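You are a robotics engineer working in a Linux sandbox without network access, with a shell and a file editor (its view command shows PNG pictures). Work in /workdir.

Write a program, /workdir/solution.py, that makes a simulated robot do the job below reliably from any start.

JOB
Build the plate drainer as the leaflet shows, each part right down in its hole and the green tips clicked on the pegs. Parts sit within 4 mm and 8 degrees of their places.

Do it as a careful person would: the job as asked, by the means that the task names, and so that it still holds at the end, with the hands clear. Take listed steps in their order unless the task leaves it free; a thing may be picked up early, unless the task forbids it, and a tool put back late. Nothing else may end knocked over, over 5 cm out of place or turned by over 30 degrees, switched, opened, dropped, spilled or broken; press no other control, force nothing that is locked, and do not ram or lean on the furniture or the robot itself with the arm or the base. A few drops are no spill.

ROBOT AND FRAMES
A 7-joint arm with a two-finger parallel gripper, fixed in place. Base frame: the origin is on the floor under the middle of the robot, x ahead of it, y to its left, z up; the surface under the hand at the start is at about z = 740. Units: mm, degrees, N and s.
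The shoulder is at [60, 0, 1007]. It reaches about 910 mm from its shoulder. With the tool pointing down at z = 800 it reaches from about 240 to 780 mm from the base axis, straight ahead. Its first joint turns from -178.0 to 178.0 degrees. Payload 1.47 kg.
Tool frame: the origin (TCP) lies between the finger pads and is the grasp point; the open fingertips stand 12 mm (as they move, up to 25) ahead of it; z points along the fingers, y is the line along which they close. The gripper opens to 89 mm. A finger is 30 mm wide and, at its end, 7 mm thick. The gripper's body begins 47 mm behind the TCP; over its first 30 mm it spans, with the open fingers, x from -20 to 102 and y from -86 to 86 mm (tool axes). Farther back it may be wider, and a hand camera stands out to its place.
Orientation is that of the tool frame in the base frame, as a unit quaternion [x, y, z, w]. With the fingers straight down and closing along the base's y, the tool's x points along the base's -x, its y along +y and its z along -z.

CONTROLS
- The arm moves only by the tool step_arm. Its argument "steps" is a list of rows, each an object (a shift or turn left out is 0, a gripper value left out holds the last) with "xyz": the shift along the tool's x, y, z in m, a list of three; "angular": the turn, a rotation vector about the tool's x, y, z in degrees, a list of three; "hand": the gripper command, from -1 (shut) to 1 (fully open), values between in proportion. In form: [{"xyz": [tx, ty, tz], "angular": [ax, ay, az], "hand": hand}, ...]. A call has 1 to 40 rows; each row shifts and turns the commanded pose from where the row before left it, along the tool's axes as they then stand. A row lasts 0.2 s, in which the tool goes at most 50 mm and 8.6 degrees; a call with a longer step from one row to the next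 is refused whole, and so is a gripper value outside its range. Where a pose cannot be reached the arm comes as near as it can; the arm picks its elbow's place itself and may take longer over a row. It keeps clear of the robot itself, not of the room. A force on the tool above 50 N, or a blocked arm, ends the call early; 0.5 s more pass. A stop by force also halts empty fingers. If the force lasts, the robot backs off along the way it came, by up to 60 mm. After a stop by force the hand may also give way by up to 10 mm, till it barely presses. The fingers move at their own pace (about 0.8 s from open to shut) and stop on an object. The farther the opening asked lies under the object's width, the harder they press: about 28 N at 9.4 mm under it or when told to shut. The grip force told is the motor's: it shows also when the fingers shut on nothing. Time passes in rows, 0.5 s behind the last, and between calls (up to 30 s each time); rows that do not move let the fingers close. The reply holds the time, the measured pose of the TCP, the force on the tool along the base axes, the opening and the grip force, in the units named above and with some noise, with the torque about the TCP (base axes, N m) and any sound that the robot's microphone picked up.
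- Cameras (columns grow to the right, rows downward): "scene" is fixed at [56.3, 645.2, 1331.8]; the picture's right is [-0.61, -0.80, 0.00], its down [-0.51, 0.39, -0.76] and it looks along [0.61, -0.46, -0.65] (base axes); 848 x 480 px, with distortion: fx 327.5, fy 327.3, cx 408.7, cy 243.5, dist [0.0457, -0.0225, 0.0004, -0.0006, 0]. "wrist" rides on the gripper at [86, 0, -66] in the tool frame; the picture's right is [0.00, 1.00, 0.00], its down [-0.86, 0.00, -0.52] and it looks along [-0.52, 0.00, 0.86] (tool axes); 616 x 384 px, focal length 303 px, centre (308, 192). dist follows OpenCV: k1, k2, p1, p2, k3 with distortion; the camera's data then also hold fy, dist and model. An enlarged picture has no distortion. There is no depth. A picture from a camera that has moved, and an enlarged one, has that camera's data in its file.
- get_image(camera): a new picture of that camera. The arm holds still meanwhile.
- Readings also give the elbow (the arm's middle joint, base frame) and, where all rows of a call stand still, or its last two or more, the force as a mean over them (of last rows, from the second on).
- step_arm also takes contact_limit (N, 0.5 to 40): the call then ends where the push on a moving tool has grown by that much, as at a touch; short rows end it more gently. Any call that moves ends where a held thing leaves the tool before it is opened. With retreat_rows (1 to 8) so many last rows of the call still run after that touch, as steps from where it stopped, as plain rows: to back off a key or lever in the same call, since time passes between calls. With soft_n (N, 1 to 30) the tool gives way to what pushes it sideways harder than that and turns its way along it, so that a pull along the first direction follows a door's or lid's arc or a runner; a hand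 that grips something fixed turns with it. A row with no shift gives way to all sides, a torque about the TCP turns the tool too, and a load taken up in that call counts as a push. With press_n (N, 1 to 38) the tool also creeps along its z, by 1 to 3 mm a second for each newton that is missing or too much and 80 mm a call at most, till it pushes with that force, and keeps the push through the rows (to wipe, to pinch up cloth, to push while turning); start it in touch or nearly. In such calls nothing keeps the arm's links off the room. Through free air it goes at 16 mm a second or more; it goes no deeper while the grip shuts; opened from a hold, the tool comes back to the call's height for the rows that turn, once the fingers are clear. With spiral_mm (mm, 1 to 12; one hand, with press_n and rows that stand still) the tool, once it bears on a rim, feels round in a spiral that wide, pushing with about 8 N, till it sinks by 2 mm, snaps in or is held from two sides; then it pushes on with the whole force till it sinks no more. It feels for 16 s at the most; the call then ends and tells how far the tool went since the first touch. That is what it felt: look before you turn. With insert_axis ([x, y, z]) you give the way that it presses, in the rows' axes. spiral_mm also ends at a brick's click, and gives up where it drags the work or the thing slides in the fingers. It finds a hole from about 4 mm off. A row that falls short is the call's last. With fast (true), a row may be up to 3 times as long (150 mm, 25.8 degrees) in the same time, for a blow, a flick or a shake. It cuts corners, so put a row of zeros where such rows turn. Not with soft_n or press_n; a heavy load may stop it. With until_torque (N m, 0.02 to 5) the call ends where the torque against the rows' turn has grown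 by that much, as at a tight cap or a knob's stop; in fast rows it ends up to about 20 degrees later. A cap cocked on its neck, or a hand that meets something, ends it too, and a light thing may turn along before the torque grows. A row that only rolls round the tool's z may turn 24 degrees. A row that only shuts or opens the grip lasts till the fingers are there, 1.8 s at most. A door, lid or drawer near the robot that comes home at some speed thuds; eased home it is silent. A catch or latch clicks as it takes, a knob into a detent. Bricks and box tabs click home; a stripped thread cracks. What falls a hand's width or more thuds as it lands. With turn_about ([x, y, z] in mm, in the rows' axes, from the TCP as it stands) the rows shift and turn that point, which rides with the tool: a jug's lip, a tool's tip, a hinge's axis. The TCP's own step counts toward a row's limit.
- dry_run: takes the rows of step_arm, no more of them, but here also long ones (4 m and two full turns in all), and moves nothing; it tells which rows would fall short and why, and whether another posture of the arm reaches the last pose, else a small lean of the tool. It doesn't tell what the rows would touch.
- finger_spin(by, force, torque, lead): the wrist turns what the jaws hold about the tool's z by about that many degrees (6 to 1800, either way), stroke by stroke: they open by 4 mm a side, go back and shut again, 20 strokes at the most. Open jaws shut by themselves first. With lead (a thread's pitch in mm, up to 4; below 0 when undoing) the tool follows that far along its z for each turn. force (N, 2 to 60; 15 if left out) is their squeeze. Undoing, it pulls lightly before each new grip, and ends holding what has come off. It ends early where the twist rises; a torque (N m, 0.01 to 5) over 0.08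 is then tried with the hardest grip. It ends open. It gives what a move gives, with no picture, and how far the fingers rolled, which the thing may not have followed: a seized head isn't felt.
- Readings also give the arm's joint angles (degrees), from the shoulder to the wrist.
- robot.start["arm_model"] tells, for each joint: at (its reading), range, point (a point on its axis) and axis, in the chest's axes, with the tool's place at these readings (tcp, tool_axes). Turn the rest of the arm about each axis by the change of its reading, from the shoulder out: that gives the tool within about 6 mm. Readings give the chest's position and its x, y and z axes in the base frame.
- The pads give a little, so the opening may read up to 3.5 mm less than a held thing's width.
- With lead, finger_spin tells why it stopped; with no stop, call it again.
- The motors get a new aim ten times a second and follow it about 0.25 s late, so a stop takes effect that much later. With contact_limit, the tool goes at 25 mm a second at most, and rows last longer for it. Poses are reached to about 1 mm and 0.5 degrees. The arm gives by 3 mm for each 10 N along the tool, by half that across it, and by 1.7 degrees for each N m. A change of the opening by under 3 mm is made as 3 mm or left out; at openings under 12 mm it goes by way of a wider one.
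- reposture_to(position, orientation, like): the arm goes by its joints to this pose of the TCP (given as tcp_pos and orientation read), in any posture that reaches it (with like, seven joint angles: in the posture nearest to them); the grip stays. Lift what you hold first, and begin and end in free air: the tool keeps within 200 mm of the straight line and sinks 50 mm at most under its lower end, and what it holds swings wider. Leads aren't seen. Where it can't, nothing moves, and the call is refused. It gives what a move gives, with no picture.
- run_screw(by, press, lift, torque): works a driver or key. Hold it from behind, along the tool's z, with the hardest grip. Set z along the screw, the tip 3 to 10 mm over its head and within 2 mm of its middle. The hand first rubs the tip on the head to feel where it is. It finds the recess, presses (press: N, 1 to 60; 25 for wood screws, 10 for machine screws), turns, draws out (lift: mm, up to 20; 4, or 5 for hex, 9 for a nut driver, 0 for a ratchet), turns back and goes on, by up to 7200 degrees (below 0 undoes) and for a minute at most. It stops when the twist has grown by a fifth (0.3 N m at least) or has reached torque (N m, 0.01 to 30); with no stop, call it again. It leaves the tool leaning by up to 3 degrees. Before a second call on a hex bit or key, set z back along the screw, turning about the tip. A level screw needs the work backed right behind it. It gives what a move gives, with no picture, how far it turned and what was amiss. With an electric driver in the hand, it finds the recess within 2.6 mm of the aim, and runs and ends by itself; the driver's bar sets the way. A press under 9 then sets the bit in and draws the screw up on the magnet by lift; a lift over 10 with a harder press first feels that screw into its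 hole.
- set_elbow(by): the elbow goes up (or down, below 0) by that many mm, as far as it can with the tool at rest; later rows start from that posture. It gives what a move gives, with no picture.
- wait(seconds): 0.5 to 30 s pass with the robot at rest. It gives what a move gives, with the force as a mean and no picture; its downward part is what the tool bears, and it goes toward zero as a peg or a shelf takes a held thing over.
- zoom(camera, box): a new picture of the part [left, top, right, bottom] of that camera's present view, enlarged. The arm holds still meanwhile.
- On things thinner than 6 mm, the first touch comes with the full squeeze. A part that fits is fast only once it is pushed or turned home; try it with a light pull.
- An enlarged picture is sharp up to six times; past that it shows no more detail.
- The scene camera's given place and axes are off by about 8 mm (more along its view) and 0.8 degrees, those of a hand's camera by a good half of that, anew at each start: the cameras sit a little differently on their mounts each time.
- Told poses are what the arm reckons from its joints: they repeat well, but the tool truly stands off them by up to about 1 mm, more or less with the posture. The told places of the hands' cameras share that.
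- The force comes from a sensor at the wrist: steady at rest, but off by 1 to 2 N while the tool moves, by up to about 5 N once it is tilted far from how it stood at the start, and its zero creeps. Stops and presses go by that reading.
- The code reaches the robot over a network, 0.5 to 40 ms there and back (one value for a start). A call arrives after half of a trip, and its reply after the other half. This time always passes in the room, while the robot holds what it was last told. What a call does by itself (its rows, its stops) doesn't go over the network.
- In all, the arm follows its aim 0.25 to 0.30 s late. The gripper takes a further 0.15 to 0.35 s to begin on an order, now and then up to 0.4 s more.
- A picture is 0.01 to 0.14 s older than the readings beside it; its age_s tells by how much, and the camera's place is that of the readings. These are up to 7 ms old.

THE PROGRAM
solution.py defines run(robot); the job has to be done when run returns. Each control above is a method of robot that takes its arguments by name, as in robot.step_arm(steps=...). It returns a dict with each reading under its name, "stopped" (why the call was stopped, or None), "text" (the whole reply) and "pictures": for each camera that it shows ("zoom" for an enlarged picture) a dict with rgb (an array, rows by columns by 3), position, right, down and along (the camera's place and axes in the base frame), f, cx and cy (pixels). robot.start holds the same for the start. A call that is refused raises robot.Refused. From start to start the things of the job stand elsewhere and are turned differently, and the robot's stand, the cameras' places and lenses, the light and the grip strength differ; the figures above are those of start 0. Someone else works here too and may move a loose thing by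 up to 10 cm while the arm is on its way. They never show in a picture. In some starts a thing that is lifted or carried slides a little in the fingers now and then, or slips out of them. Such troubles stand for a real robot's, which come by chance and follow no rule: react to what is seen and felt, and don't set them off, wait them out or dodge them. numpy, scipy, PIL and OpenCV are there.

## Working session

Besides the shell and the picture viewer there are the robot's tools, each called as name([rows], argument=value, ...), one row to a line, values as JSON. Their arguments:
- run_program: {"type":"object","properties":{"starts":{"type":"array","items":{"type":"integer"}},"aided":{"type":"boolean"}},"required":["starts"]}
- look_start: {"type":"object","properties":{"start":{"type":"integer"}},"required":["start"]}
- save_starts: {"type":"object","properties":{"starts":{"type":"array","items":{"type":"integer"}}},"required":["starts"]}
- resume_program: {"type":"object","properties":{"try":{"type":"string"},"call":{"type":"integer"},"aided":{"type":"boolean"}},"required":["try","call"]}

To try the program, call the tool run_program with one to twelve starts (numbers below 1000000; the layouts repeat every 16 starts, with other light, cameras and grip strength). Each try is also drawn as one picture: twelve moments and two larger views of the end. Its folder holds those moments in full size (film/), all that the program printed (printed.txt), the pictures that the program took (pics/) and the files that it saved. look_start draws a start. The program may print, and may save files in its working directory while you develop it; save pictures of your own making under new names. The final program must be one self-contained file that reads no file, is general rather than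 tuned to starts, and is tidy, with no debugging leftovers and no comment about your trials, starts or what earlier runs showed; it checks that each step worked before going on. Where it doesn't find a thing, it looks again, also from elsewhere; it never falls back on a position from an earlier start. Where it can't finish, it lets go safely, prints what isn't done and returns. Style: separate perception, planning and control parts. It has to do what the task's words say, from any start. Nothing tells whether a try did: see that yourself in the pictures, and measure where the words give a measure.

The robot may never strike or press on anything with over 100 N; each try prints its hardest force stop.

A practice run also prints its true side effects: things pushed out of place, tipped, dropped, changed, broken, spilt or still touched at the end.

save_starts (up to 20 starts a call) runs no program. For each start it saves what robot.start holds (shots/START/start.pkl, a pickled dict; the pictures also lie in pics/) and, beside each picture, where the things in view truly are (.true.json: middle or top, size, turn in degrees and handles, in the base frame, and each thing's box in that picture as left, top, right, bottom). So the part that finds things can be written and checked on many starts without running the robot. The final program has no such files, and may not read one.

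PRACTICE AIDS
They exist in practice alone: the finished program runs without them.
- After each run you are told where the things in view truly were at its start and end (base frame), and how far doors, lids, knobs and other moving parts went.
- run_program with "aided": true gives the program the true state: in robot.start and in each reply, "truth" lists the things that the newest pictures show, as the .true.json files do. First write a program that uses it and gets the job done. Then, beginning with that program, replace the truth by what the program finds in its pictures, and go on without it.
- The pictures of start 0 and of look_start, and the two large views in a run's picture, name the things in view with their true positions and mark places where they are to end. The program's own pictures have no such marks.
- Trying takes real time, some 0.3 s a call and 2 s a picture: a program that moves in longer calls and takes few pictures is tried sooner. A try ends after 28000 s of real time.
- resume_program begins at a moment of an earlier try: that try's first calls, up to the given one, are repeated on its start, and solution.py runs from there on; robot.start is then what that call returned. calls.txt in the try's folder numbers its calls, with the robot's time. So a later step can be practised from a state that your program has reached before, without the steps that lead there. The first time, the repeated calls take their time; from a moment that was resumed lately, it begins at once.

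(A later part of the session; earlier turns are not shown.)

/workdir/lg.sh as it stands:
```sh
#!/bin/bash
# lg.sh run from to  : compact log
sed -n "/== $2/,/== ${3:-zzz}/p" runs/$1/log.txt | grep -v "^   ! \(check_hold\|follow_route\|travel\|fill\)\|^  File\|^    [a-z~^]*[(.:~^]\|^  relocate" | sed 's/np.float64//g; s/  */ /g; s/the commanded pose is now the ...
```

run_program(starts=[124,125,126,127,128,129,130,131,132,133,134,135])

```text
start 124: the program ran to its end; ended at 765 s after 524 calls; force stops 0; side effects: none; picture: runs/038_start124/film.png
truly, at the start (base frame, mm): tall plate hoop middle [490.0, 558.0, 804.0], turned -90.0 degrees; tall plate hoop middle [490.0, 492.0, 804.0], turned -90.0 degrees; tall plate hoop middle [490.0, 459.0, 804.0], turned -90.0 degrees; tall plate hoop middle [490.0, 393.0, 804.0], turned -90.0 degrees; low saucer hoop middle [490.0, 522.0, 788.0], turned -90.0 degrees; low saucer hoop middle [490.0, 423.0, 788.0], turned -90.0 degrees; low saucer hoop middle [490.0, 357.0, 788.0], turned -90.0 degrees; glass peg middle [445.0, -80.0, 807.0], turned -90.0 degrees; glass peg middle [445.0, -136.0, 807.0], turned -90.0 degrees; glass peg middle [445.0, -192.0, 807.0], turned -90.0 degrees; glass peg middle [445.0, -248.0, 807.0], turned -90.0 degrees; cutlery pot middle [574.0, -86.0, 797.0], turned -73.0 degrees; pot drain insert middle [528.0, -221.0, 809.0], turned -179.0 degrees; peg tip middle [392.0, -118.0, 761.0], turned 93.0 degrees; peg tip middle [408.0, -163.0, 761.0], turned 163.0 degrees; peg tip middle [352.0, -198.0, 761.0], turned -153.0 degrees
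truly, at the end (base frame, mm): tall plate hoop middle [460.0, 200.0, 812.0], turned -90.0 degrees; tall plate hoop middle [461.0, 230.0, 812.0], turned -90.0 degrees; tall plate hoop middle [460.0, 260.0, 812.0], turned -90.0 degrees; tall plate hoop middle [461.0, 290.0, 812.0], turned -90.0 degrees; low saucer hoop middle [461.0, 110.0, 796.0], turned -90.0 degrees; low saucer hoop middle [461.0, 140.0, 796.0], turned -90.0 degrees; low saucer hoop middle [461.0, 170.0, 796.0], turned 90.0 degrees; glass peg middle [568.0, 265.0, 815.0], turned -48.0 degrees; glass peg middle [568.0, 184.0, 815.0], turned -51.0 degrees; glass peg middle [568.0, 105.0, 815.0], turned -47.0 degrees; glass peg middle [568.0, 24.0, 815.0], turned -51.0 degrees; cutlery pot middle [460.0, 30.0, 805.0], turned -29.0 degrees; pot drain insert middle [460.0, 30.0, 821.0], turned -86.0 degrees; peg tip middle [568.0, 265.0, 872.0], turned -60.0 degrees; peg tip middle [568.0, 185.0, 872.0], turned -77.0 degrees; peg tip middle [568.0, 105.0, 872.0], turned 17.0 degrees
The plate drainer is built.  insert {'relocate': 2, 'press 4 ': 13, 'press 7 ': 4, 'check q': 53, 'snap': 4, 'left the': 2}
cpu 46 calls 524

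start 125: the program ran to its end; ended at 1249 s after 794 calls; force stops 0; side effects: none; picture: runs/038_start125/film.png
truly, at the start (base frame, mm): tall plate hoop middle [490.0, 559.0, 804.0], turned -90.0 degrees; tall plate hoop middle [490.0, 493.0, 804.0], turned -90.0 degrees; tall plate hoop middle [490.0, 460.0, 804.0], turned -90.0 degrees; tall plate hoop middle [490.0, 394.0, 804.0], turned -90.0 degrees; low saucer hoop middle [490.0, 522.0, 788.0], turned -90.0 degrees; low saucer hoop middle [490.0, 423.0, 788.0], turned -90.0 degrees; low saucer hoop middle [490.0, 357.0, 788.0], turned -90.0 degrees; glass peg middle [445.0, -80.0, 807.0], turned -90.0 degrees; glass peg middle [445.0, -136.0, 807.0], turned -90.0 degrees; glass peg middle [445.0, -192.0, 807.0], turned -90.0 degrees; glass peg middle [445.0, -248.0, 807.0], turned -90.0 degrees; cutlery pot middle [636.0, -194.0, 797.0], turned -93.0 degrees; pot drain insert middle [596.0, -72.0, 809.0], turned 63.0 degrees; peg tip middle [294.0, -21.0, 749.0], turned -87.0 degrees; peg tip middle [305.0, -122.0, 751.0], turned -166.0 degrees; peg tip middle [332.0, -215.0, 761.0], turned 89.0 degrees
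truly, at the end (base frame, mm): tall plate hoop middle [490.0, 562.0, 804.0], turned -90.0 degrees; tall plate hoop middle [490.0, 496.0, 804.0], turned -90.0 degrees; tall plate hoop middle [490.0, 463.0, 804.0], turned -90.0 degrees; tall plate hoop middle [490.0, 397.0, 804.0], turned -90.0 degrees; low saucer hoop middle [490.0, 522.0, 788.0], turned -90.0 degrees; low saucer hoop middle [490.0, 423.0, 788.0], turned -90.0 degrees; low saucer hoop middle [490.0, 357.0, 788.0], turned -90.0 degrees; glass peg middle [567.0, 264.0, 815.0], turned -54.0 degrees; glass peg middle [572.0, 173.0, 833.0], turned 65.0 degrees; cutlery pot middle [636.0, -194.0, 797.0], turned -93.0 degrees; pot drain insert middle [596.0, -72.0, 809.0], turned 63.0 degrees; peg tip middle [294.0, -21.0, 749.0], turned -87.0 degrees; peg tip middle [567.0, 264.0, 872.0], turned 45.0 degrees; peg tip middle [572.0, 173.0, 889.0], turned -146.0 degrees; peg tip middle [403.0, -443.0, 749.0], turned -115.0 degrees; drainer base middle [499.0, 144.0, 763.0], turned -90.0 degrees
Stopped: there is no room to put the tip down. Not done: tip 2, tip 3, tip 4, hoop 1, hoop 2, hoop 3, hoop 4, hoop 5, hoop 6, hoop  tip 2 {'relocate': 5, 'no room': 3, 'press 4 ': 6, 'press 7 ': 41, 'check q': 14, 'snap': 2, 'left the': 1}
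cpu 150 calls 794

start 126: the program ran to its end; ended at 649 s after 436 calls; force stops 0; side effects: none; picture: runs/038_start126/film.png
truly, at the start (base frame, mm): tall plate hoop middle [22.0, 671.0, 804.0], turned -45.0 degrees; tall plate hoop middle [69.0, 624.0, 804.0], turned -45.0 degrees; tall plate hoop middle [92.0, 601.0, 804.0], turned -45.0 degrees; tall plate hoop middle [139.0, 554.0, 804.0], turned -45.0 degrees; low saucer hoop middle [48.0, 645.0, 788.0], turned -45.0 degrees; low saucer hoop middle [118.0, 575.0, 788.0], turned -45.0 degrees; low saucer hoop middle [165.0, 528.0, 788.0], turned -45.0 degrees; glass peg middle [442.0, 187.0, 807.0], turned -45.0 degrees; glass peg middle [482.0, 148.0, 807.0], turned -45.0 degrees; glass peg middle [521.0, 108.0, 807.0], turned -45.0 degrees; glass peg middle [561.0, 69.0, 807.0], turned -45.0 degrees; cutlery pot middle [564.0, 311.0, 797.0], turned -128.0 degrees; pot drain insert middle [633.0, 217.0, 809.0], turned -72.0 degrees; peg tip middle [351.0, 175.0, 761.0], turned -51.0 degrees; peg tip middle [386.0, 71.0, 761.0], turned -140.0 degrees; peg tip middle [482.0, 100.0, 761.0], turned 120.0 degrees
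truly, at the end (base frame, mm): tall plate hoop middle [255.0, 396.0, 812.0], turned -45.0 degrees; tall plate hoop middle [234.0, 418.0, 812.0], turned -45.0 degrees; tall plate hoop middle [212.0, 439.0, 812.0], turned -45.0 degrees; tall plate hoop middle [192.0, 460.0, 812.0], turned -45.0 degrees; low saucer hoop middle [318.0, 332.0, 796.0], turned -45.0 degrees; low saucer hoop middle [296.0, 355.0, 796.0], turned -45.0 degrees; low saucer hoop middle [276.0, 375.0, 796.0], turned 135.0 degrees; glass peg middle [285.0, 518.0, 815.0], turned -162.0 degrees; glass peg middle [341.0, 462.0, 815.0], turned 1.0 degrees; glass peg middle [398.0, 405.0, 815.0], turned -9.0 degrees; glass peg middle [455.0, 348.0, 815.0], turned 164.0 degrees; cutlery pot middle [375.0, 276.0, 805.0], turned -151.0 degrees; pot drain insert middle [375.0, 276.0, 821.0], turned -79.0 degrees; peg tip middle [285.0, 518.0, 872.0], turned 46.0 degrees; peg tip middle [341.0, 462.0, 872.0], turned 31.0 degrees; peg tip middle [398.0, 405.0, 872.0], turned -151.0 degrees
The plate drainer is built.  insert {'press 4 ': 15, 'press 7 ': 4, 'check q': 41, 'snap': 4}
cpu 48 calls 436

start 127: the program ran to its end; ended at 614 s after 428 calls; force stops 0; side effects: none; picture: runs/038_start127/film.png
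truly, at the start (base frame, mm): tall plate hoop middle [58.0, 635.0, 804.0], turned -45.0 degrees; tall plate hoop middle [104.0, 589.0, 804.0], turned -45.0 degrees; tall plate hoop middle [128.0, 565.0, 804.0], turned -45.0 degrees; tall plate hoop middle [174.0, 519.0, 804.0], turned -45.0 degrees; low saucer hoop middle [83.0, 610.0, 788.0], turned -45.0 degrees; low saucer hoop middle [153.0, 540.0, 788.0], turned -45.0 degrees; low saucer hoop middle [200.0, 493.0, 788.0], turned -45.0 degrees; glass peg middle [477.0, 152.0, 807.0], turned -45.0 degrees; glass peg middle [517.0, 112.0, 807.0], turned -45.0 degrees; glass peg middle [557.0, 73.0, 807.0], turned -45.0 degrees; glass peg middle [596.0, 33.0, 807.0], turned -45.0 degrees; cutlery pot middle [580.0, 249.0, 797.0], turned 118.0 degrees; pot drain insert middle [712.0, 190.0, 809.0], turned 99.0 degrees; peg tip middle [339.0, 114.0, 761.0], turned 149.0 degrees; peg tip middle [424.0, 64.0, 761.0], turned 30.0 degrees; peg tip middle [479.0, 27.0, 761.0], turned -121.0 degrees
truly, at the end (base frame, mm): tall plate hoop middle [290.0, 360.0, 812.0], turned -45.0 degrees; tall plate hoop middle [270.0, 382.0, 812.0], turned -45.0 degrees; tall plate hoop middle [248.0, 404.0, 812.0], turned -45.0 degrees; tall plate hoop middle [227.0, 425.0, 812.0], turned -45.0 degrees; low saucer hoop middle [354.0, 297.0, 796.0], turned -45.0 degrees; low saucer hoop middle [334.0, 317.0, 796.0], turned -45.0 degrees; low saucer hoop middle [312.0, 340.0, 796.0], turned 135.0 degrees; glass peg middle [321.0, 483.0, 815.0], turned 89.0 degrees; glass peg middle [377.0, 426.0, 815.0], turned 30.0 degrees; glass peg middle [434.0, 369.0, 815.0], turned -91.0 degrees; glass peg middle [490.0, 313.0, 815.0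], turned -94.0 degrees; cutlery pot middle [409.0, 240.0, 805.0], turned 149.0 degrees; pot drain insert middle [409.0, 240.0, 821.0], turned 12.0 degrees; peg tip middle [321.0, 483.0, 872.0], turned 159.0 degrees; peg tip middle [377.0, 426.0, 872.0], turned 137.0 degrees; peg tip middle [434.0, 369.0, 872.0], turned -9.0 degrees
The plate drainer is built.  insert {'press 4 ': 13, 'press 7 ': 4, 'check q': 43, 'snap': 4}
cpu 34 calls 428

start 128: the program ran to its end; ended at 803 s after 545 calls; force stops 0; side effects: none; picture: runs/038_start128/film.png
truly, at the start (base frame, mm): tall plate hoop middle [490.0, 559.0, 804.0], turned -90.0 degrees; tall plate hoop middle [490.0, 493.0, 804.0], turned -90.0 degrees; tall plate hoop middle [490.0, 460.0, 804.0], turned -90.0 degrees; tall plate hoop middle [490.0, 394.0, 804.0], turned -90.0 degrees; low saucer hoop middle [490.0, 522.0, 788.0], turned -90.0 degrees; low saucer hoop middle [490.0, 423.0, 788.0], turned -90.0 degrees; low saucer hoop middle [490.0, 357.0, 788.0], turned -90.0 degrees; glass peg middle [445.0, -80.0, 807.0], turned -90.0 degrees; glass peg middle [445.0, -136.0, 807.0], turned -90.0 degrees; glass peg middle [445.0, -192.0, 807.0], turned -90.0 degrees; glass peg middle [445.0, -248.0, 807.0], turned -90.0 degrees; cutlery pot middle [726.0, -226.0, 768.0], turned 90.0 degrees; pot drain insert middle [565.0, -230.0, 809.0], turned 33.0 degrees; peg tip middle [302.0, -67.0, 751.0], turned -9.0 degrees; peg tip middle [304.0, -163.0, 751.0], turned 109.0 degrees; peg tip middle [368.0, -226.0, 761.0], turned 91.0 degrees
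truly, at the end (base frame, mm): tall plate hoop middle [461.0, 200.0, 812.0], turned -90.0 degrees; tall plate hoop middle [461.0, 230.0, 812.0], turned -90.0 degrees; tall plate hoop middle [461.0, 260.0, 812.0], turned -90.0 degrees; tall plate hoop middle [461.0, 290.0, 812.0], turned -91.0 degrees; low saucer hoop middle [460.0, 110.0, 796.0], turned -90.0 degrees; low saucer hoop middle [460.0, 140.0, 796.0], turned -90.0 degrees; low saucer hoop middle [460.0, 170.0, 796.0], turned 90.0 degrees; glass peg middle [568.0, 266.0, 815.0], turned -120.0 degrees; glass peg middle [568.0, 186.0, 815.0], turned 133.0 degrees; glass peg middle [568.0, 105.0, 815.0], turned -57.0 degrees; glass peg middle [569.0, 25.0, 815.0], turned 123.0 degrees; cutlery pot middle [460.0, 30.0, 805.0], turned 74.0 degrees; pot drain insert middle [459.0, 30.0, 821.0], turned -104.0 degrees; peg tip middle [568.0, 266.0, 872.0], turned 87.0 degrees; peg tip middle [568.0, 186.0, 872.0], turned 120.0 degrees; peg tip middle [568.0, 105.0, 872.0], turned 3.0 degrees
The plate drainer is built.  insert {'press 4 ': 14, 'press 7 ': 4, 'check q': 51, 'snap': 4}
cpu 51 calls 545

start 129: the program ran to its end; ended at 632 s after 425 calls; force stops 0; side effects: none; picture: runs/038_start129/film.png
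truly, at the start (base frame, mm): tall plate hoop middle [-13.0, 777.0, 804.0], turned -45.0 degrees; tall plate hoop middle [34.0, 730.0, 804.0], turned -45.0 degrees; tall plate hoop middle [57.0, 707.0, 804.0], turned -45.0 degrees; tall plate hoop middle [104.0, 660.0, 804.0], turned -45.0 degrees; low saucer hoop middle [13.0, 751.0, 788.0], turned -45.0 degrees; low saucer hoop middle [83.0, 681.0, 788.0], turned -45.0 degrees; low saucer hoop middle [129.0, 634.0, 788.0], turned -45.0 degrees; glass peg middle [407.0, 293.0, 807.0], turned -45.0 degrees; glass peg middle [446.0, 254.0, 807.0], turned -45.0 degrees; glass peg middle [486.0, 214.0, 807.0], turned -45.0 degrees; glass peg middle [525.0, 175.0, 807.0], turned -45.0 degrees; cutlery pot middle [607.0, 363.0, 797.0], turned 128.0 degrees; pot drain insert middle [547.0, 286.0, 809.0], turned -134.0 degrees; peg tip middle [273.0, 294.0, 761.0], turned 113.0 degrees; peg tip middle [349.0, 175.0, 761.0], turned -77.0 degrees; peg tip middle [457.0, 200.0, 761.0], turned -60.0 degrees
truly, at the end (base frame, mm): tall plate hoop middle [220.0, 503.0, 812.0], turned -45.0 degrees; tall plate hoop middle [198.0, 524.0, 812.0], turned -45.0 degrees; tall plate hoop middle [177.0, 545.0, 812.0], turned -45.0 degrees; tall plate hoop middle [156.0, 566.0, 812.0], turned -45.0 degrees; low saucer hoop middle [281.0, 440.0, 796.0], turned -45.0 degrees; low saucer hoop middle [262.0, 460.0, 796.0], turned -45.0 degrees; low saucer hoop middle [241.0, 481.0, 796.0], turned 135.0 degrees; glass peg middle [250.0, 624.0, 815.0], turned -13.0 degrees; glass peg middle [306.0, 568.0, 815.0], turned -14.0 degrees; glass peg middle [363.0, 511.0, 815.0], turned -3.0 degrees; glass peg middle [419.0, 455.0, 815.0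], turned 164.0 degrees; cutlery pot middle [340.0, 382.0, 805.0], turned -76.0 degrees; pot drain insert middle [339.0, 382.0, 821.0], turned -122.0 degrees; peg tip middle [250.0, 624.0, 872.0], turned -76.0 degrees; peg tip middle [306.0, 568.0, 872.0], turned 160.0 degrees; peg tip middle [363.0, 511.0, 872.0], turned 90.0 degrees
The plate drainer is built.  insert {'press 4 ': 14, 'press 7 ': 4, 'check q': 41, 'snap': 4}
cpu 37 calls 425

start 130: the program ran to its end; ended at 810 s after 565 calls; force stops 0; side effects: none; picture: runs/038_start130/film.png
truly, at the start (base frame, mm): tall plate hoop middle [-13.0, 777.0, 804.0], turned -45.0 degrees; tall plate hoop middle [34.0, 730.0, 804.0], turned -45.0 degrees; tall plate hoop middle [57.0, 707.0, 804.0], turned -45.0 degrees; tall plate hoop middle [104.0, 660.0, 804.0], turned -45.0 degrees; low saucer hoop middle [13.0, 751.0, 788.0], turned -45.0 degrees; low saucer hoop middle [83.0, 681.0, 788.0], turned -45.0 degrees; low saucer hoop middle [129.0, 634.0, 788.0], turned -45.0 degrees; glass peg middle [407.0, 293.0, 807.0], turned -45.0 degrees; glass peg middle [446.0, 254.0, 807.0], turned -45.0 degrees; glass peg middle [486.0, 214.0, 807.0], turned -45.0 degrees; glass peg middle [525.0, 175.0, 807.0], turned -45.0 degrees; cutlery pot middle [634.0, 343.0, 797.0], turned 55.0 degrees; pot drain insert middle [513.0, 387.0, 809.0], turned 32.0 degrees; peg tip middle [271.0, 258.0, 761.0], turned -117.0 degrees; peg tip middle [404.0, 216.0, 761.0], turned 19.0 degrees; peg tip middle [406.0, 74.0, 749.0], turned -42.0 degrees
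truly, at the end (base frame, mm): tall plate hoop middle [219.0, 502.0, 812.0], turned -45.0 degrees; tall plate hoop middle [199.0, 523.0, 812.0], turned -45.0 degrees; tall plate hoop middle [177.0, 545.0, 812.0], turned -45.0 degrees; tall plate hoop middle [156.0, 566.0, 812.0], turned -45.0 degrees; low saucer hoop middle [262.0, 459.0, 796.0], turned -45.0 degrees; low saucer hoop middle [240.0, 481.0, 796.0], turned -45.0 degrees; low saucer hoop middle [283.0, 438.0, 796.0], turned 135.0 degrees; glass peg middle [250.0, 625.0, 815.0], turned 137.0 degrees; glass peg middle [307.0, 568.0, 815.0], turned 58.0 degrees; glass peg middle [363.0, 511.0, 815.0], turned 33.0 degrees; glass peg middle [420.0, 454.0, 815.0], turned 35.0 degrees; cutlery pot middle [340.0, 383.0, 805.0], turned 47.0 degrees; pot drain insert middle [340.0, 382.0, 821.0], turned 16.0 degrees; peg tip middle [250.0, 625.0, 872.0], turned -55.0 degrees; peg tip middle [307.0, 568.0, 872.0], turned -178.0 degrees; peg tip middle [420.0, 454.0, 872.0], turned -120.0 degrees
The plate drainer is built.  insert {'SHORT': 2, 'press 4 ': 13, 'press 7 ': 4, 'check q': 61, 'snap': 4}
cpu 51 calls 565

start 131: the program ran to its end; ended at 655 s after 442 calls; force stops 0; side effects: none; picture: runs/038_start131/film.png
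truly, at the start (base frame, mm): tall plate hoop middle [128.0, 635.0, 804.0], turned -45.0 degrees; tall plate hoop middle [175.0, 589.0, 804.0], turned -45.0 degrees; tall plate hoop middle [198.0, 565.0, 804.0], turned -45.0 degrees; tall plate hoop middle [245.0, 519.0, 804.0], turned -45.0 degrees; low saucer hoop middle [154.0, 610.0, 788.0], turned -45.0 degrees; low saucer hoop middle [224.0, 540.0, 788.0], turned -45.0 degrees; low saucer hoop middle [271.0, 493.0, 788.0], turned -45.0 degrees; glass peg middle [548.0, 152.0, 807.0], turned -45.0 degrees; glass peg middle [588.0, 112.0, 807.0], turned -45.0 degrees; glass peg middle [627.0, 73.0, 807.0], turned -45.0 degrees; glass peg middle [667.0, 33.0, 807.0], turned -45.0 degrees; cutlery pot middle [854.0, 239.0, 768.0], turned 127.0 degrees; pot drain insert middle [662.0, 194.0, 809.0], turned 133.0 degrees; peg tip middle [552.0, 100.0, 761.0], turned 32.0 degrees; peg tip middle [501.0, 23.0, 761.0], turned 26.0 degrees; peg tip middle [519.0, -39.0, 749.0], turned -41.0 degrees
truly, at the end (base frame, mm): tall plate hoop middle [361.0, 360.0, 812.0], turned -45.0 degrees; tall plate hoop middle [340.0, 382.0, 812.0], turned -45.0 degrees; tall plate hoop middle [319.0, 404.0, 812.0], turned -45.0 degrees; tall plate hoop middle [298.0, 425.0, 812.0], turned -45.0 degrees; low saucer hoop middle [426.0, 297.0, 796.0], turned -45.0 degrees; low saucer hoop middle [403.0, 318.0, 796.0], turned -45.0 degrees; low saucer hoop middle [382.0, 339.0, 796.0], turned 135.0 degrees; glass peg middle [391.0, 483.0, 815.0], turned 91.0 degrees; glass peg middle [448.0, 427.0, 815.0], turned -103.0 degrees; glass peg middle [504.0, 370.0, 815.0], turned -110.0 degrees; glass peg middle [561.0, 313.0, 815.0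], turned -177.0 degrees; cutlery pot middle [481.0, 240.0, 805.0], turned -27.0 degrees; pot drain insert middle [481.0, 240.0, 821.0], turned 31.0 degrees; peg tip middle [391.0, 483.0, 872.0], turned 10.0 degrees; peg tip middle [447.0, 427.0, 872.0], turned 64.0 degrees; peg tip middle [561.0, 313.0, 871.0], turned 149.0 degrees
The plate drainer is built.  insert {'press 4 ': 13, 'press 7 ': 5, 'check q': 37, 'snap': 4}
cpu 42 calls 442

start 132: the program ran to its end; ended at 711 s after 476 calls; force stops 0; side effects: none; picture: runs/038_start132/film.png
truly, at the start (base frame, mm): tall plate hoop middle [93.0, 671.0, 804.0], turned -45.0 degrees; tall plate hoop middle [140.0, 624.0, 804.0], turned -45.0 degrees; tall plate hoop middle [163.0, 601.0, 804.0], turned -45.0 degrees; tall plate hoop middle [210.0, 554.0, 804.0], turned -45.0 degrees; low saucer hoop middle [119.0, 645.0, 788.0], turned -45.0 degrees; low saucer hoop middle [189.0, 575.0, 788.0], turned -45.0 degrees; low saucer hoop middle [235.0, 528.0, 788.0], turned -45.0 degrees; glass peg middle [513.0, 187.0, 807.0], turned -45.0 degrees; glass peg middle [552.0, 148.0, 807.0], turned -45.0 degrees; glass peg middle [592.0, 108.0, 807.0], turned -45.0 degrees; glass peg middle [631.0, 69.0, 807.0], turned -45.0 degrees; cutlery pot middle [592.0, 261.0, 797.0], turned 106.0 degrees; pot drain insert middle [720.0, 246.0, 809.0], turned -57.0 degrees; peg tip middle [398.0, 101.0, 751.0], turned 157.0 degrees; peg tip middle [499.0, 107.0, 761.0], turned -98.0 degrees; peg tip middle [501.0, -4.0, 749.0], turned -53.0 degrees
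truly, at the end (base frame, mm): tall plate hoop middle [326.0, 397.0, 812.0], turned -45.0 degrees; tall plate hoop middle [304.0, 417.0, 812.0], turned -45.0 degrees; tall plate hoop middle [283.0, 439.0, 812.0], turned -45.0 degrees; tall plate hoop middle [262.0, 460.0, 812.0], turned -45.0 degrees; low saucer hoop middle [389.0, 334.0, 796.0], turned -45.0 degrees; low saucer hoop middle [367.0, 355.0, 796.0], turned -45.0 degrees; low saucer hoop middle [347.0, 373.0, 796.0], turned 135.0 degrees; glass peg middle [356.0, 518.0, 815.0], turned 134.0 degrees; glass peg middle [412.0, 461.0, 815.0], turned 163.0 degrees; glass peg middle [469.0, 405.0, 815.0], turned -6.0 degrees; glass peg middle [526.0, 348.0, 815.0], turned -15.0 degrees; cutlery pot middle [445.0, 276.0, 805.0], turned 26.0 degrees; pot drain insert middle [444.0, 275.0, 821.0], turned 65.0 degrees; peg tip middle [356.0, 518.0, 872.0], turned -110.0 degrees; peg tip middle [412.0, 461.0, 872.0], turned -31.0 degrees; peg tip middle [526.0, 349.0, 872.0], turned -162.0 degrees
The plate drainer is built.  insert {'press 4 ': 13, 'press 7 ': 4, 'check q': 45, 'snap': 4}
cpu 42 calls 476

start 133: the program ran to its end; ended at 657 s after 436 calls; force stops 0; side effects: none; picture: runs/038_start133/film.png
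truly, at the start (base frame, mm): tall plate hoop middle [440.0, 558.0, 804.0], turned -90.0 degrees; tall plate hoop middle [440.0, 492.0, 804.0], turned -90.0 degrees; tall plate hoop middle [440.0, 459.0, 804.0], turned -90.0 degrees; tall plate hoop middle [440.0, 393.0, 804.0], turned -90.0 degrees; low saucer hoop middle [440.0, 522.0, 788.0], turned -90.0 degrees; low saucer hoop middle [440.0, 423.0, 788.0], turned -90.0 degrees; low saucer hoop middle [440.0, 357.0, 788.0], turned -90.0 degrees; glass peg middle [395.0, -80.0, 807.0], turned -90.0 degrees; glass peg middle [395.0, -136.0, 807.0], turned -90.0 degrees; glass peg middle [395.0, -192.0, 807.0], turned -90.0 degrees; glass peg middle [395.0, -248.0, 807.0], turned -90.0 degrees; cutlery pot middle [507.0, -186.0, 797.0], turned 89.0 degrees; pot drain insert middle [594.0, -136.0, 809.0], turned -162.0 degrees; peg tip middle [312.0, 0.0, 761.0], turned 146.0 degrees; peg tip middle [357.0, -101.0, 761.0], turned 135.0 degrees; peg tip middle [272.0, -202.0, 761.0], turned -18.0 degrees
truly, at the end (base frame, mm): tall plate hoop middle [411.0, 200.0, 812.0], turned -90.0 degrees; tall plate hoop middle [410.0, 230.0, 812.0], turned -90.0 degrees; tall plate hoop middle [411.0, 260.0, 812.0], turned -90.0 degrees; tall plate hoop middle [411.0, 290.0, 812.0], turned -90.0 degrees; low saucer hoop middle [411.0, 110.0, 796.0], turned -90.0 degrees; low saucer hoop middle [410.0, 141.0, 796.0], turned -90.0 degrees; low saucer hoop middle [411.0, 169.0, 796.0], turned 90.0 degrees; glass peg middle [518.0, 265.0, 815.0], turned 173.0 degrees; glass peg middle [518.0, 185.0, 815.0], turned -148.0 degrees; glass peg middle [518.0, 105.0, 815.0], turned -51.0 degrees; glass peg middle [518.0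, 25.0, 815.0], turned -54.0 degrees; cutlery pot middle [411.0, 30.0, 805.0], turned -39.0 degrees; pot drain insert middle [410.0, 30.0, 821.0], turned -157.0 degrees; peg tip middle [518.0, 265.0, 872.0], turned 169.0 degrees; peg tip middle [518.0, 185.0, 872.0], turned 148.0 degrees; peg tip middle [518.0, 105.0, 872.0], turned 41.0 degrees
The plate drainer is built.  insert {'relocate': 1, 'SHORT': 1, 'press 4 ': 13, 'press 7 ': 4, 'check q': 39, 'snap': 4, 'left the': 1}
cpu 51 calls 436

start 134: the program ran to its end; ended at 692 s after 432 calls; force stops 0; side effects: none; picture: runs/038_start134/film.png
truly, at the start (base frame, mm): tall plate hoop middle [22.0, 741.0, 804.0], turned -45.0 degrees; tall plate hoop middle [69.0, 695.0, 804.0], turned -45.0 degrees; tall plate hoop middle [92.0, 671.0, 804.0], turned -45.0 degrees; tall plate hoop middle [139.0, 625.0, 804.0], turned -45.0 degrees; low saucer hoop middle [48.0, 716.0, 788.0], turned -45.0 degrees; low saucer hoop middle [118.0, 646.0, 788.0], turned -45.0 degrees; low saucer hoop middle [165.0, 599.0, 788.0], turned -45.0 degrees; glass peg middle [442.0, 258.0, 807.0], turned -45.0 degrees; glass peg middle [482.0, 218.0, 807.0], turned -45.0 degrees; glass peg middle [521.0, 179.0, 807.0], turned -45.0 degrees; glass peg middle [561.0, 139.0, 807.0], turned -45.0 degrees; cutlery pot middle [565.0, 306.0, 797.0], turned -150.0 degrees; pot drain insert middle [696.0, 432.0, 756.0], turned 130.0 degrees; peg tip middle [345.0, 238.0, 761.0], turned -74.0 degrees; peg tip middle [409.0, 126.0, 761.0], turned 70.0 degrees; peg tip middle [495.0, 158.0, 761.0], turned 49.0 degrees
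truly, at the end (base frame, mm): tall plate hoop middle [255.0, 466.0, 812.0], turned -45.0 degrees; tall plate hoop middle [234.0, 488.0, 812.0], turned -45.0 degrees; tall plate hoop middle [213.0, 510.0, 812.0], turned -45.0 degrees; tall plate hoop middle [191.0, 530.0, 812.0], turned -45.0 degrees; low saucer hoop middle [319.0, 403.0, 796.0], turned -45.0 degrees; low saucer hoop middle [297.0, 423.0, 796.0], turned -45.0 degrees; low saucer hoop middle [276.0, 445.0, 796.0], turned 135.0 degrees; glass peg middle [285.0, 589.0, 815.0], turned 19.0 degrees; glass peg middle [342.0, 532.0, 815.0], turned 107.0 degrees; glass peg middle [398.0, 476.0, 815.0], turned -7.0 degrees; glass peg middle [455.0, 419.0, 815.0], turned -40.0 degrees; cutlery pot middle [375.0, 346.0, 805.0], turned -94.0 degrees; pot drain insert middle [374.0, 346.0, 821.0], turned -111.0 degrees; peg tip middle [285.0, 589.0, 872.0], turned -15.0 degrees; peg tip middle [342.0, 532.0, 872.0], turned 29.0 degrees; peg tip middle [398.0, 476.0, 871.0], turned 89.0 degrees
The plate drainer is built.  insert {'press 4 ': 13, 'press 7 ': 4, 'check q': 39, 'snap': 4}
cpu 77 calls 432

start 135: the program ran to its end; ended at 702 s after 476 calls; force stops 0; side effects: none; picture: runs/038_start135/film.png
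truly, at the start (base frame, mm): tall plate hoop middle [22.0, 741.0, 804.0], turned -45.0 degrees; tall plate hoop middle [69.0, 695.0, 804.0], turned -45.0 degrees; tall plate hoop middle [92.0, 671.0, 804.0], turned -45.0 degrees; tall plate hoop middle [139.0, 625.0, 804.0], turned -45.0 degrees; low saucer hoop middle [48.0, 716.0, 788.0], turned -45.0 degrees; low saucer hoop middle [118.0, 646.0, 788.0], turned -45.0 degrees; low saucer hoop middle [165.0, 599.0, 788.0], turned -45.0 degrees; glass peg middle [442.0, 258.0, 807.0], turned -45.0 degrees; glass peg middle [482.0, 218.0, 807.0], turned -45.0 degrees; glass peg middle [521.0, 179.0, 807.0], turned -45.0 degrees; glass peg middle [561.0, 139.0, 807.0], turned -45.0 degrees; cutlery pot middle [514.0, 302.0, 797.0], turned -38.0 degrees; pot drain insert middle [625.0, 304.0, 809.0], turned 119.0 degrees; peg tip middle [312.0, 257.0, 761.0], turned 86.0 degrees; peg tip middle [425.0, 210.0, 761.0], turned -124.0 degrees; peg tip middle [507.0, 135.0, 761.0], turned -102.0 degrees
truly, at the end (base frame, mm): tall plate hoop middle [255.0, 467.0, 812.0], turned -45.0 degrees; tall plate hoop middle [233.0, 488.0, 812.0], turned -45.0 degrees; tall plate hoop middle [212.0, 510.0, 812.0], turned -45.0 degrees; tall plate hoop middle [192.0, 531.0, 812.0], turned -45.0 degrees; low saucer hoop middle [319.0, 403.0, 796.0], turned -45.0 degrees; low saucer hoop middle [296.0, 426.0, 796.0], turned -45.0 degrees; low saucer hoop middle [275.0, 447.0, 796.0], turned 135.0 degrees; glass peg middle [285.0, 589.0, 815.0], turned 143.0 degrees; glass peg middle [342.0, 533.0, 815.0], turned -14.0 degrees; glass peg middle [398.0, 476.0, 815.0], turned -18.0 degrees; glass peg middle [455.0, 419.0,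 815.0], turned -17.0 degrees; cutlery pot middle [374.0, 346.0, 805.0], turned -28.0 degrees; pot drain insert middle [375.0, 345.0, 821.0], turned -105.0 degrees; peg tip middle [285.0, 589.0, 872.0], turned -157.0 degrees; peg tip middle [342.0, 533.0, 872.0], turned 25.0 degrees; peg tip middle [398.0, 476.0, 872.0], turned -4.0 degrees
The plate drainer is built.  insert {'relocate': 1, 'SHORT': 1, 'press 4 ': 13, 'press 7 ': 4, 'check q': 45, 'snap': 4, 'left the': 1}
cpu 46 calls 476
```

```bash
cd /workdir && W=150 ./lg.sh 038_start125 'tip 2' | grep -v "thud\|strays\|hunt" | awk '/press 7 /{n++; if(n>4 && n%6!=0 && n<37) next} /inhand|mouth/{m++; if(m>6 && m%9>1) next} {print}' | head -100
```

```text
== tip 2 t 280.1 # 177
 plan 0.4 lean 1 twist 47 grasp 0 stop None cpu 0.2
 confirm q 0.97 moved [-1.68 -0.28 -0.22] tilt 0.5
 inhand q 0.95 foot [0.36 1.23 3.06] rot [-0.54 -6.23 -0. ] w 16.5
 inhand q 0.98 foot [-0.23 -1.02 0.5 ] rot [ 0.33 -1.1 0.04] w 16.5
 mouth q 0.95 [-0.93 0.11 0. ] tilt 0.4
 press 7 #192 from [[-0.3, -0.8, 2.3]] to [[0.3, 0.2, -3.2]] F [-0.6, -0.3, 6.3] dt 2.1
 inhand q 0.99 foot [ 1.09 -0.06 -0.18] rot [0.09 1.88 0.01] w 18.5
 mouth q 0.72 [-1.31 0.73 -0. ] tilt 1.0
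 press 7 #199 from [[0.3, 0.3, 2.8]] to [[1.5, 0.1, -3.3]] F [-0.7, -0.5, 6.5] dt 2.1
 press 7 #204 from [[-0.1, -0.3, 2.7]] to [[1.9, 0.6, -3.4]] F [-0.6, -0.4, 6.6] dt 2.1
 inhand q 0.99 foot [-0.42 -0.4 -0.29] rot [-0.01 0.68 -0. ] w 18.5
 #209 318.6 ['heard: snap'] [565.3, 187.6, 911.6] [-1.2, -0.8, 10.4] 18.5
 press 7 #211 from [[2.5, 0.9, 8.1]] to [[-0.1, 0.4, 7.9]] F [-0.7, -0.7, 7.4] dt 2.1
 press 14 #212 from [[-0.1, 0.4, 7.9]] to [[1.3, 0.9, 7.9]] F [-0.7, -1.0, 13.7] dt 3.4
 press 2.6 #213 from [[1.3, 0.9, 7.9]] to [[-2.0, -0.2, 8.1]] F [-0.3, -0.5, 2.5] dt 1.9
 check q 0.00 off [0. 0. 0.] tilt 0.0
 check q 0.00 off [0. 0. 0.] tilt 0.0
 check q 0.00 off [0. 0. 0.] tilt 0.0
 check q 0.00 off [0. 0. 0.] tilt 0.0
 inspect 0.46 [-25. -29. 10.] [ 0.81 0.58 -0.06] 
 inspect 0.46 [-25. -30. 10.] [ 0.81 0.58 -0.1 ] 
 -> tip [ 68. 119. 95.] 1 missing 1 
 inspect 0.46 [-24. -29. 10.] [ 0.81 0.58 -0.05] 
 plan 0.0 lean 0 twist 102 grasp 0 stop None cpu 0.2
 confirm q 0.96 moved [-1.51 0.64 -0.17] tilt 0.2
 mouth q 0.12 [0. 0. 0.] tilt 5.6
 press 14 #347 from [[-0.2, 0.6, -23.0]] to [[0.5, 0.8, -58.1]] F [-0.4, -0.1, 0.4] dt 1.8
 press 17 #348 from [[0.5, 0.8, -58.1]] to [[3.1, 1.5, -86.9]] F [0.1, 0.3, 10.0] dt 1.7
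 press 20 #349 from [[3.1, 1.5, -86.9]] to [[6.1, 3.9, -88.2]] F [-1.2, 1.3, 21.1] dt 1.7
 press 2.6 #350 from [[6.1, 3.9, -88.2]] to [[1.2, 0.3, -87.1]] F [0.2, 0.6, 3.5] dt 2.0
 inhand q 0.92 foot [ 0.4 -1.26 -0.06] rot [0.82 0.62 0.01] w 16.5
 press 7 #358 from [[-0.3, -0.3, 2.1]] to [[-0.1, 0.2, -23.2]] F [-0.2, -0.1, 0.0] dt 2.1
 press 14 #359 from [[-0.1, 0.2, -23.2]] to [[-0.6, 0.5, -57.9]] F [-0.2, 0.1, 0.4] dt 1.8
 press 17 #360 from [[-0.6, 0.5, -57.9]] to [[1.3, 0.5, -90.0]] F [0.6, 0.1, 5.2] dt 1.7
 press 20 #361 from [[1.3, 0.5, -90.0]] to [[6.6, 7.5, -97.2]] F [3.5, 6.9, 16.7] dt 1.7
 press 2.6 #362 from [[6.6, 7.5, -97.2]] to [[4.2, 5.3, -95.0]] F [5.3, 6.1, 5.6] dt 2.0
 press 14 #368 from [[0.2, -0.0, -23.5]] to [[0.0, -0.0, -57.9]] F [0.1, 0.1, 0.3] dt 1.8
 press 17 #369 from [[0.0, -0.0, -57.9]] to [[0.1, -0.2, -94.5]] F [-0.2, 0.0, 0.1] dt 1.7
 press 20 #370 from [[0.1, -0.2, -94.5]] to [[1.2, 0.0, -98.8]] F [-8.5, -3.1, 19.7] dt 1.8
 press 2.6 #371 from [[1.2, 0.0, -98.8]] to [[0.8, 0.1, -98.8]] F [1.2, 0.5, 2.9] dt 1.9
 press 14 #380 from [[0.6, 0.3, -23.7]] to [[0.5, 0.6, -58.1]] F [-0.4, 0.2, 0.2] dt 1.8
 press 17 #381 from [[0.5, 0.6, -58.1]] to [[3.1, 2.3, -87.9]] F [-0.3, 0.5, 7.5] dt 1.7
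 press 20 #382 from [[3.1, 2.3, -87.9]] to [[6.7, 5.6, -91.5]] F [-0.1, 1.1, 18.3] dt 1.7
 press 2.6 #383 from [[6.7, 5.6, -91.5]] to [[2.0, 1.3, -87.1]] F [-0.2, 0.5, 3.9] dt 2.0
 press 14 #389 from [[-0.5, 0.9, -23.2]] to [[-0.3, 0.4, -57.4]] F [-0.3, 0.2, 0.0] dt 1.8
 press 17 #390 from [[-0.3, 0.4, -57.4]] to [[2.5, 1.8, -87.5]] F [-0.6, 0.9, 7.7] dt 1.7
 press 20 #391 from [[2.5, 1.8, -87.5]] to [[5.9, 5.3, -90.9]] F [0.2, 1.5, 18.8] dt 1.7
 press 2.6 #392 from [[5.9, 5.3, -90.9]] to [[1.1, 0.6, -86.6]] F [-0.4, 0.5, 3.8] dt 2.0
 press 14 #398 from [[0.0, -0.2, -22.7]] to [[-0.4, -1.0, -57.9]] F [-0.5, 0.2, 0.2] dt 1.8
 press 17 #399 from [[-0.4, -1.0, -57.9]] to [[2.6, 2.5, -87.3]] F [-0.4, 0.4, 8.0] dt 1.7
 press 20 #400 from [[2.6, 2.5, -87.3]] to [[6.4, 4.8, -90.8]] F [-0.1, 1.4, 18.9] dt 1.8
 press 2.6 #401 from [[6.4, 4.8, -90.8]] to [[0.9, 0.2, -85.9]] F [-0.4, 0.5, 3.9] dt 1.9
 press 14 #410 from [[1.6, 0.3, -23.1]] to [[1.3, 0.6, -57.6]] F [-0.5, 0.0, 0.4] dt 1.7
 press 17 #411 from [[1.3, 0.6, -57.6]] to [[1.2, -0.2, -93.0]] F [-0.6, -0.1, 0.3] dt 1.7
 press 20 #412 from [[1.2, -0.2, -93.0]] to [[2.8, 0.4, -96.0]] F [-10.6, -3.3, 21.0] dt 1.8
 press 2.6 #413 from [[2.8, 0.4, -96.0]] to [[1.5, 0.0, -95.6]] F [-1.0, -0.1, 3.1] dt 1.9
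 press 7 #418 from [[-0.6, 0.9, 3.1]] to [[-0.7, 1.0, -22.5]] F [-0.6, 0.1, 0.4] dt 2.1
 press 14 #419 from [[-0.7, 1.0, -22.5]] to [[-0.8, 1.1, -57.0]] F [-0.6, 0.1, 0.1] dt 1.7
 press 17 #420 from [[-0.8, 1.1, -57.0]] to [[-0.7, 0.9, -92.4]] F [-0.3, -0.1, 0.0] dt 1.8
 press 20 #421 from [[-0.7, 0.9, -92.4]] to [[1.4, 1.7, -95.7]] F [-7.5, -2.4, 19.9] dt 1.7
 press 2.6 #422 from [[1.4, 1.7, -95.7]] to [[0.3, 1.4, -95.7]] F [0.4, 0.1, 3.6] dt 1.9
 press 14 #428 from [[-1.5, -1.2, -23.0]] to [[-0.9, -1.9, -57.1]] F [-0.4, -0.4, 0.4] dt 1.9
 press 17 #429 from [[-0.9, -1.9, -57.1]] to [[-0.5, -1.5, -93.3]] F [-0.6, -0.1, 0.2] dt 1.7
 press 20 #430 from [[-0.5, -1.5, -93.3]] to [[1.0, -0.9, -95.9]] F [-9.8, -2.7, 20.7] dt 1.8
 press 2.6 #431 from [[1.0, -0.9, -95.9]] to [[0.6, -1.1, -95.7]] F [1.1, 0.1, 2.9] dt 1.9
 press 14 #440 from [[-1.8, 0.4, -22.4]] to [[-1.6, 0.1, -56.8]] F [-0.5, 0.0, 0.3] dt 1.7
 press 17 #441 from [[-1.6, 0.1, -56.8]] to [[-1.6, 0.5, -93.1]] F [-0.6, -0.2, 0.3] dt 1.8
 press 20 #442 from [[-1.6, 0.5, -93.1]] to [[0.7, 1.1, -95.2]] F [-9.6, -2.9, 20.4] dt 1.7
 press 2.6 #443 from [[0.7, 1.1, -95.2]] to [[-1.3, 0.6, -94.9]] F [0.9, 0.4, 2.6] dt 2.0
 press 14 #449 from [[0.6, -1.0, -22.7]] to [[0.8, -1.0, -56.7]] F [-0.4, 0.0, 0.2] dt 1.7
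 press 17 #450 from [[0.8, -1.0, -56.7]] to [[0.7, -0.9, -92.4]] F [-0.2, -0.1, 0.2] dt 1.8
 press 20 #451 from [[0.7, -0.9, -92.4]] to [[3.0, 0.0, -95.3]] F [-9.1, -2.9, 20.6] dt 1.7
 press 2.6 #452 from [[3.0, 0.0, -95.3]] to [[1.2, -0.6, -94.9]] F [1.0, 0.2, 2.8] dt 1.9
 press 14 #458 from [[1.3, 1.3, -22.7]] to [[0.5, 1.4, -56.8]] F [-0.6, 0.0, 0.2] dt 1.7
 press 17 #459 from [[0.5, 1.4, -56.8]] to [[0.9, 1.4, -93.4]] F [-0.6, -0.1, 0.1] dt 1.8
 press 20 #460 from [[0.9, 1.4, -93.4]] to [[3.1, 2.3, -95.2]] F [-8.6, -2.9, 20.4] dt 1.7
 press 2.6 #461 from [[3.1, 2.3, -95.2]] to [[1.3, 1.7, -94.7]] F [0.3, 0.1, 3.0] dt 1.9
 inhand q 0.99 foot [-1.44 0.87 -0.55] rot [-0.68 -0.51 0.02] w 18.5
 press 2.5 #468 from [[-152.8, -523.2, -126.6]] to [[-152.6, -523.4, -130.1]] F [-1.4, 0.5, 3.1] dt 3.2
 inspect 0.74 [ -76. -492. -23.] [-0.01 0.01 1. ] 
 -> tip [ -76. -492. -23.] 1 missing 1 
 inspect 0.61 [-38. -23. 10.] [ 0.85 0.52 -0.07] 
 plan 0.0 lean 1 twist -39 grasp 0 stop None cpu 0.2
 confirm q 0.98 moved [-0.51 -1.32 0.05] tilt 0.7
 inhand q 0.99 foot [1. 1.24 0.52] rot [-0.42 -0.37 0. ] w 18.7
 press 14 #534 from [[0.5, -0.3, -22.9]] to [[0.5, -0.1, -58.0]] F [-0.4, -0.1, 0.7] dt 1.8
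 press 17 #535 from [[0.5, -0.1, -58.0]] to [[2.1, 0.5, -90.1]] F [-0.6, -0.1, 7.2] dt 1.7
 press 20 #536 from [[2.1, 0.5, -90.1]] to [[5.8, 2.3, -99.0]] F [-1.5, -0.3, 18.3] dt 1.7
 press 2.6 #537 from [[5.8, 2.3, -99.0]] to [[2.0, 1.0, -99.1]] F [1.2, 0.5, 3.3] dt 2.0
 press 7 #545 from [[0.5, 0.5, 3.2]] to [[0.4, 0.7, -23.1]] F [-0.9, 0.0, 0.5] dt 2.2
 press 14 #546 from [[0.4, 0.7, -23.1]] to [[0.7, 0.1, -57.3]] F [-0.7, -0.3, 0.4] dt 1.7
 press 17 #547 from [[0.7, 0.1, -57.3]] to [[0.9, 0.2, -93.2]] F [-0.8, -0.2, 0.2] dt 1.8
 press 20 #548 from [[0.9, 0.2, -93.2]] to [[2.1, 0.9, -94.8]] F [-8.7, -3.5, 21.1] dt 1.7
 press 2.6 #549 from [[2.1, 0.9, -94.8]] to [[1.3, 0.9, -94.6]] F [0.7, -0.1, 3.0] dt 1.9
 press 14 #555 from [[0.0, 0.2, -23.1]] to [[-0.3, -0.2, -58.5]] F [-0.6, -0.2, 0.3] dt 1.8
 press 17 #556 from [[-0.3, -0.2, -58.5]] to [[0.4, 0.0, -94.4]] F [-0.6, -0.3, 0.4] dt 1.7
 press 20 #557 from [[0.4, 0.0, -94.4]] to [[1.7, 0.7, -94.6]] F [-6.9, -1.9, 19.7] dt 1.8
 press 2.6 #558 from [[1.7, 0.7, -94.6]] to [[1.4, 0.2, -94.4]] F [0.1, -0.2, 3.3] dt 1.9
 press 14 #567 from [[0.7, -0.6, -22.7]] to [[1.0, -0.4, -57.2]] F [-0.8, -0.5, 0.0] dt 1.7
```

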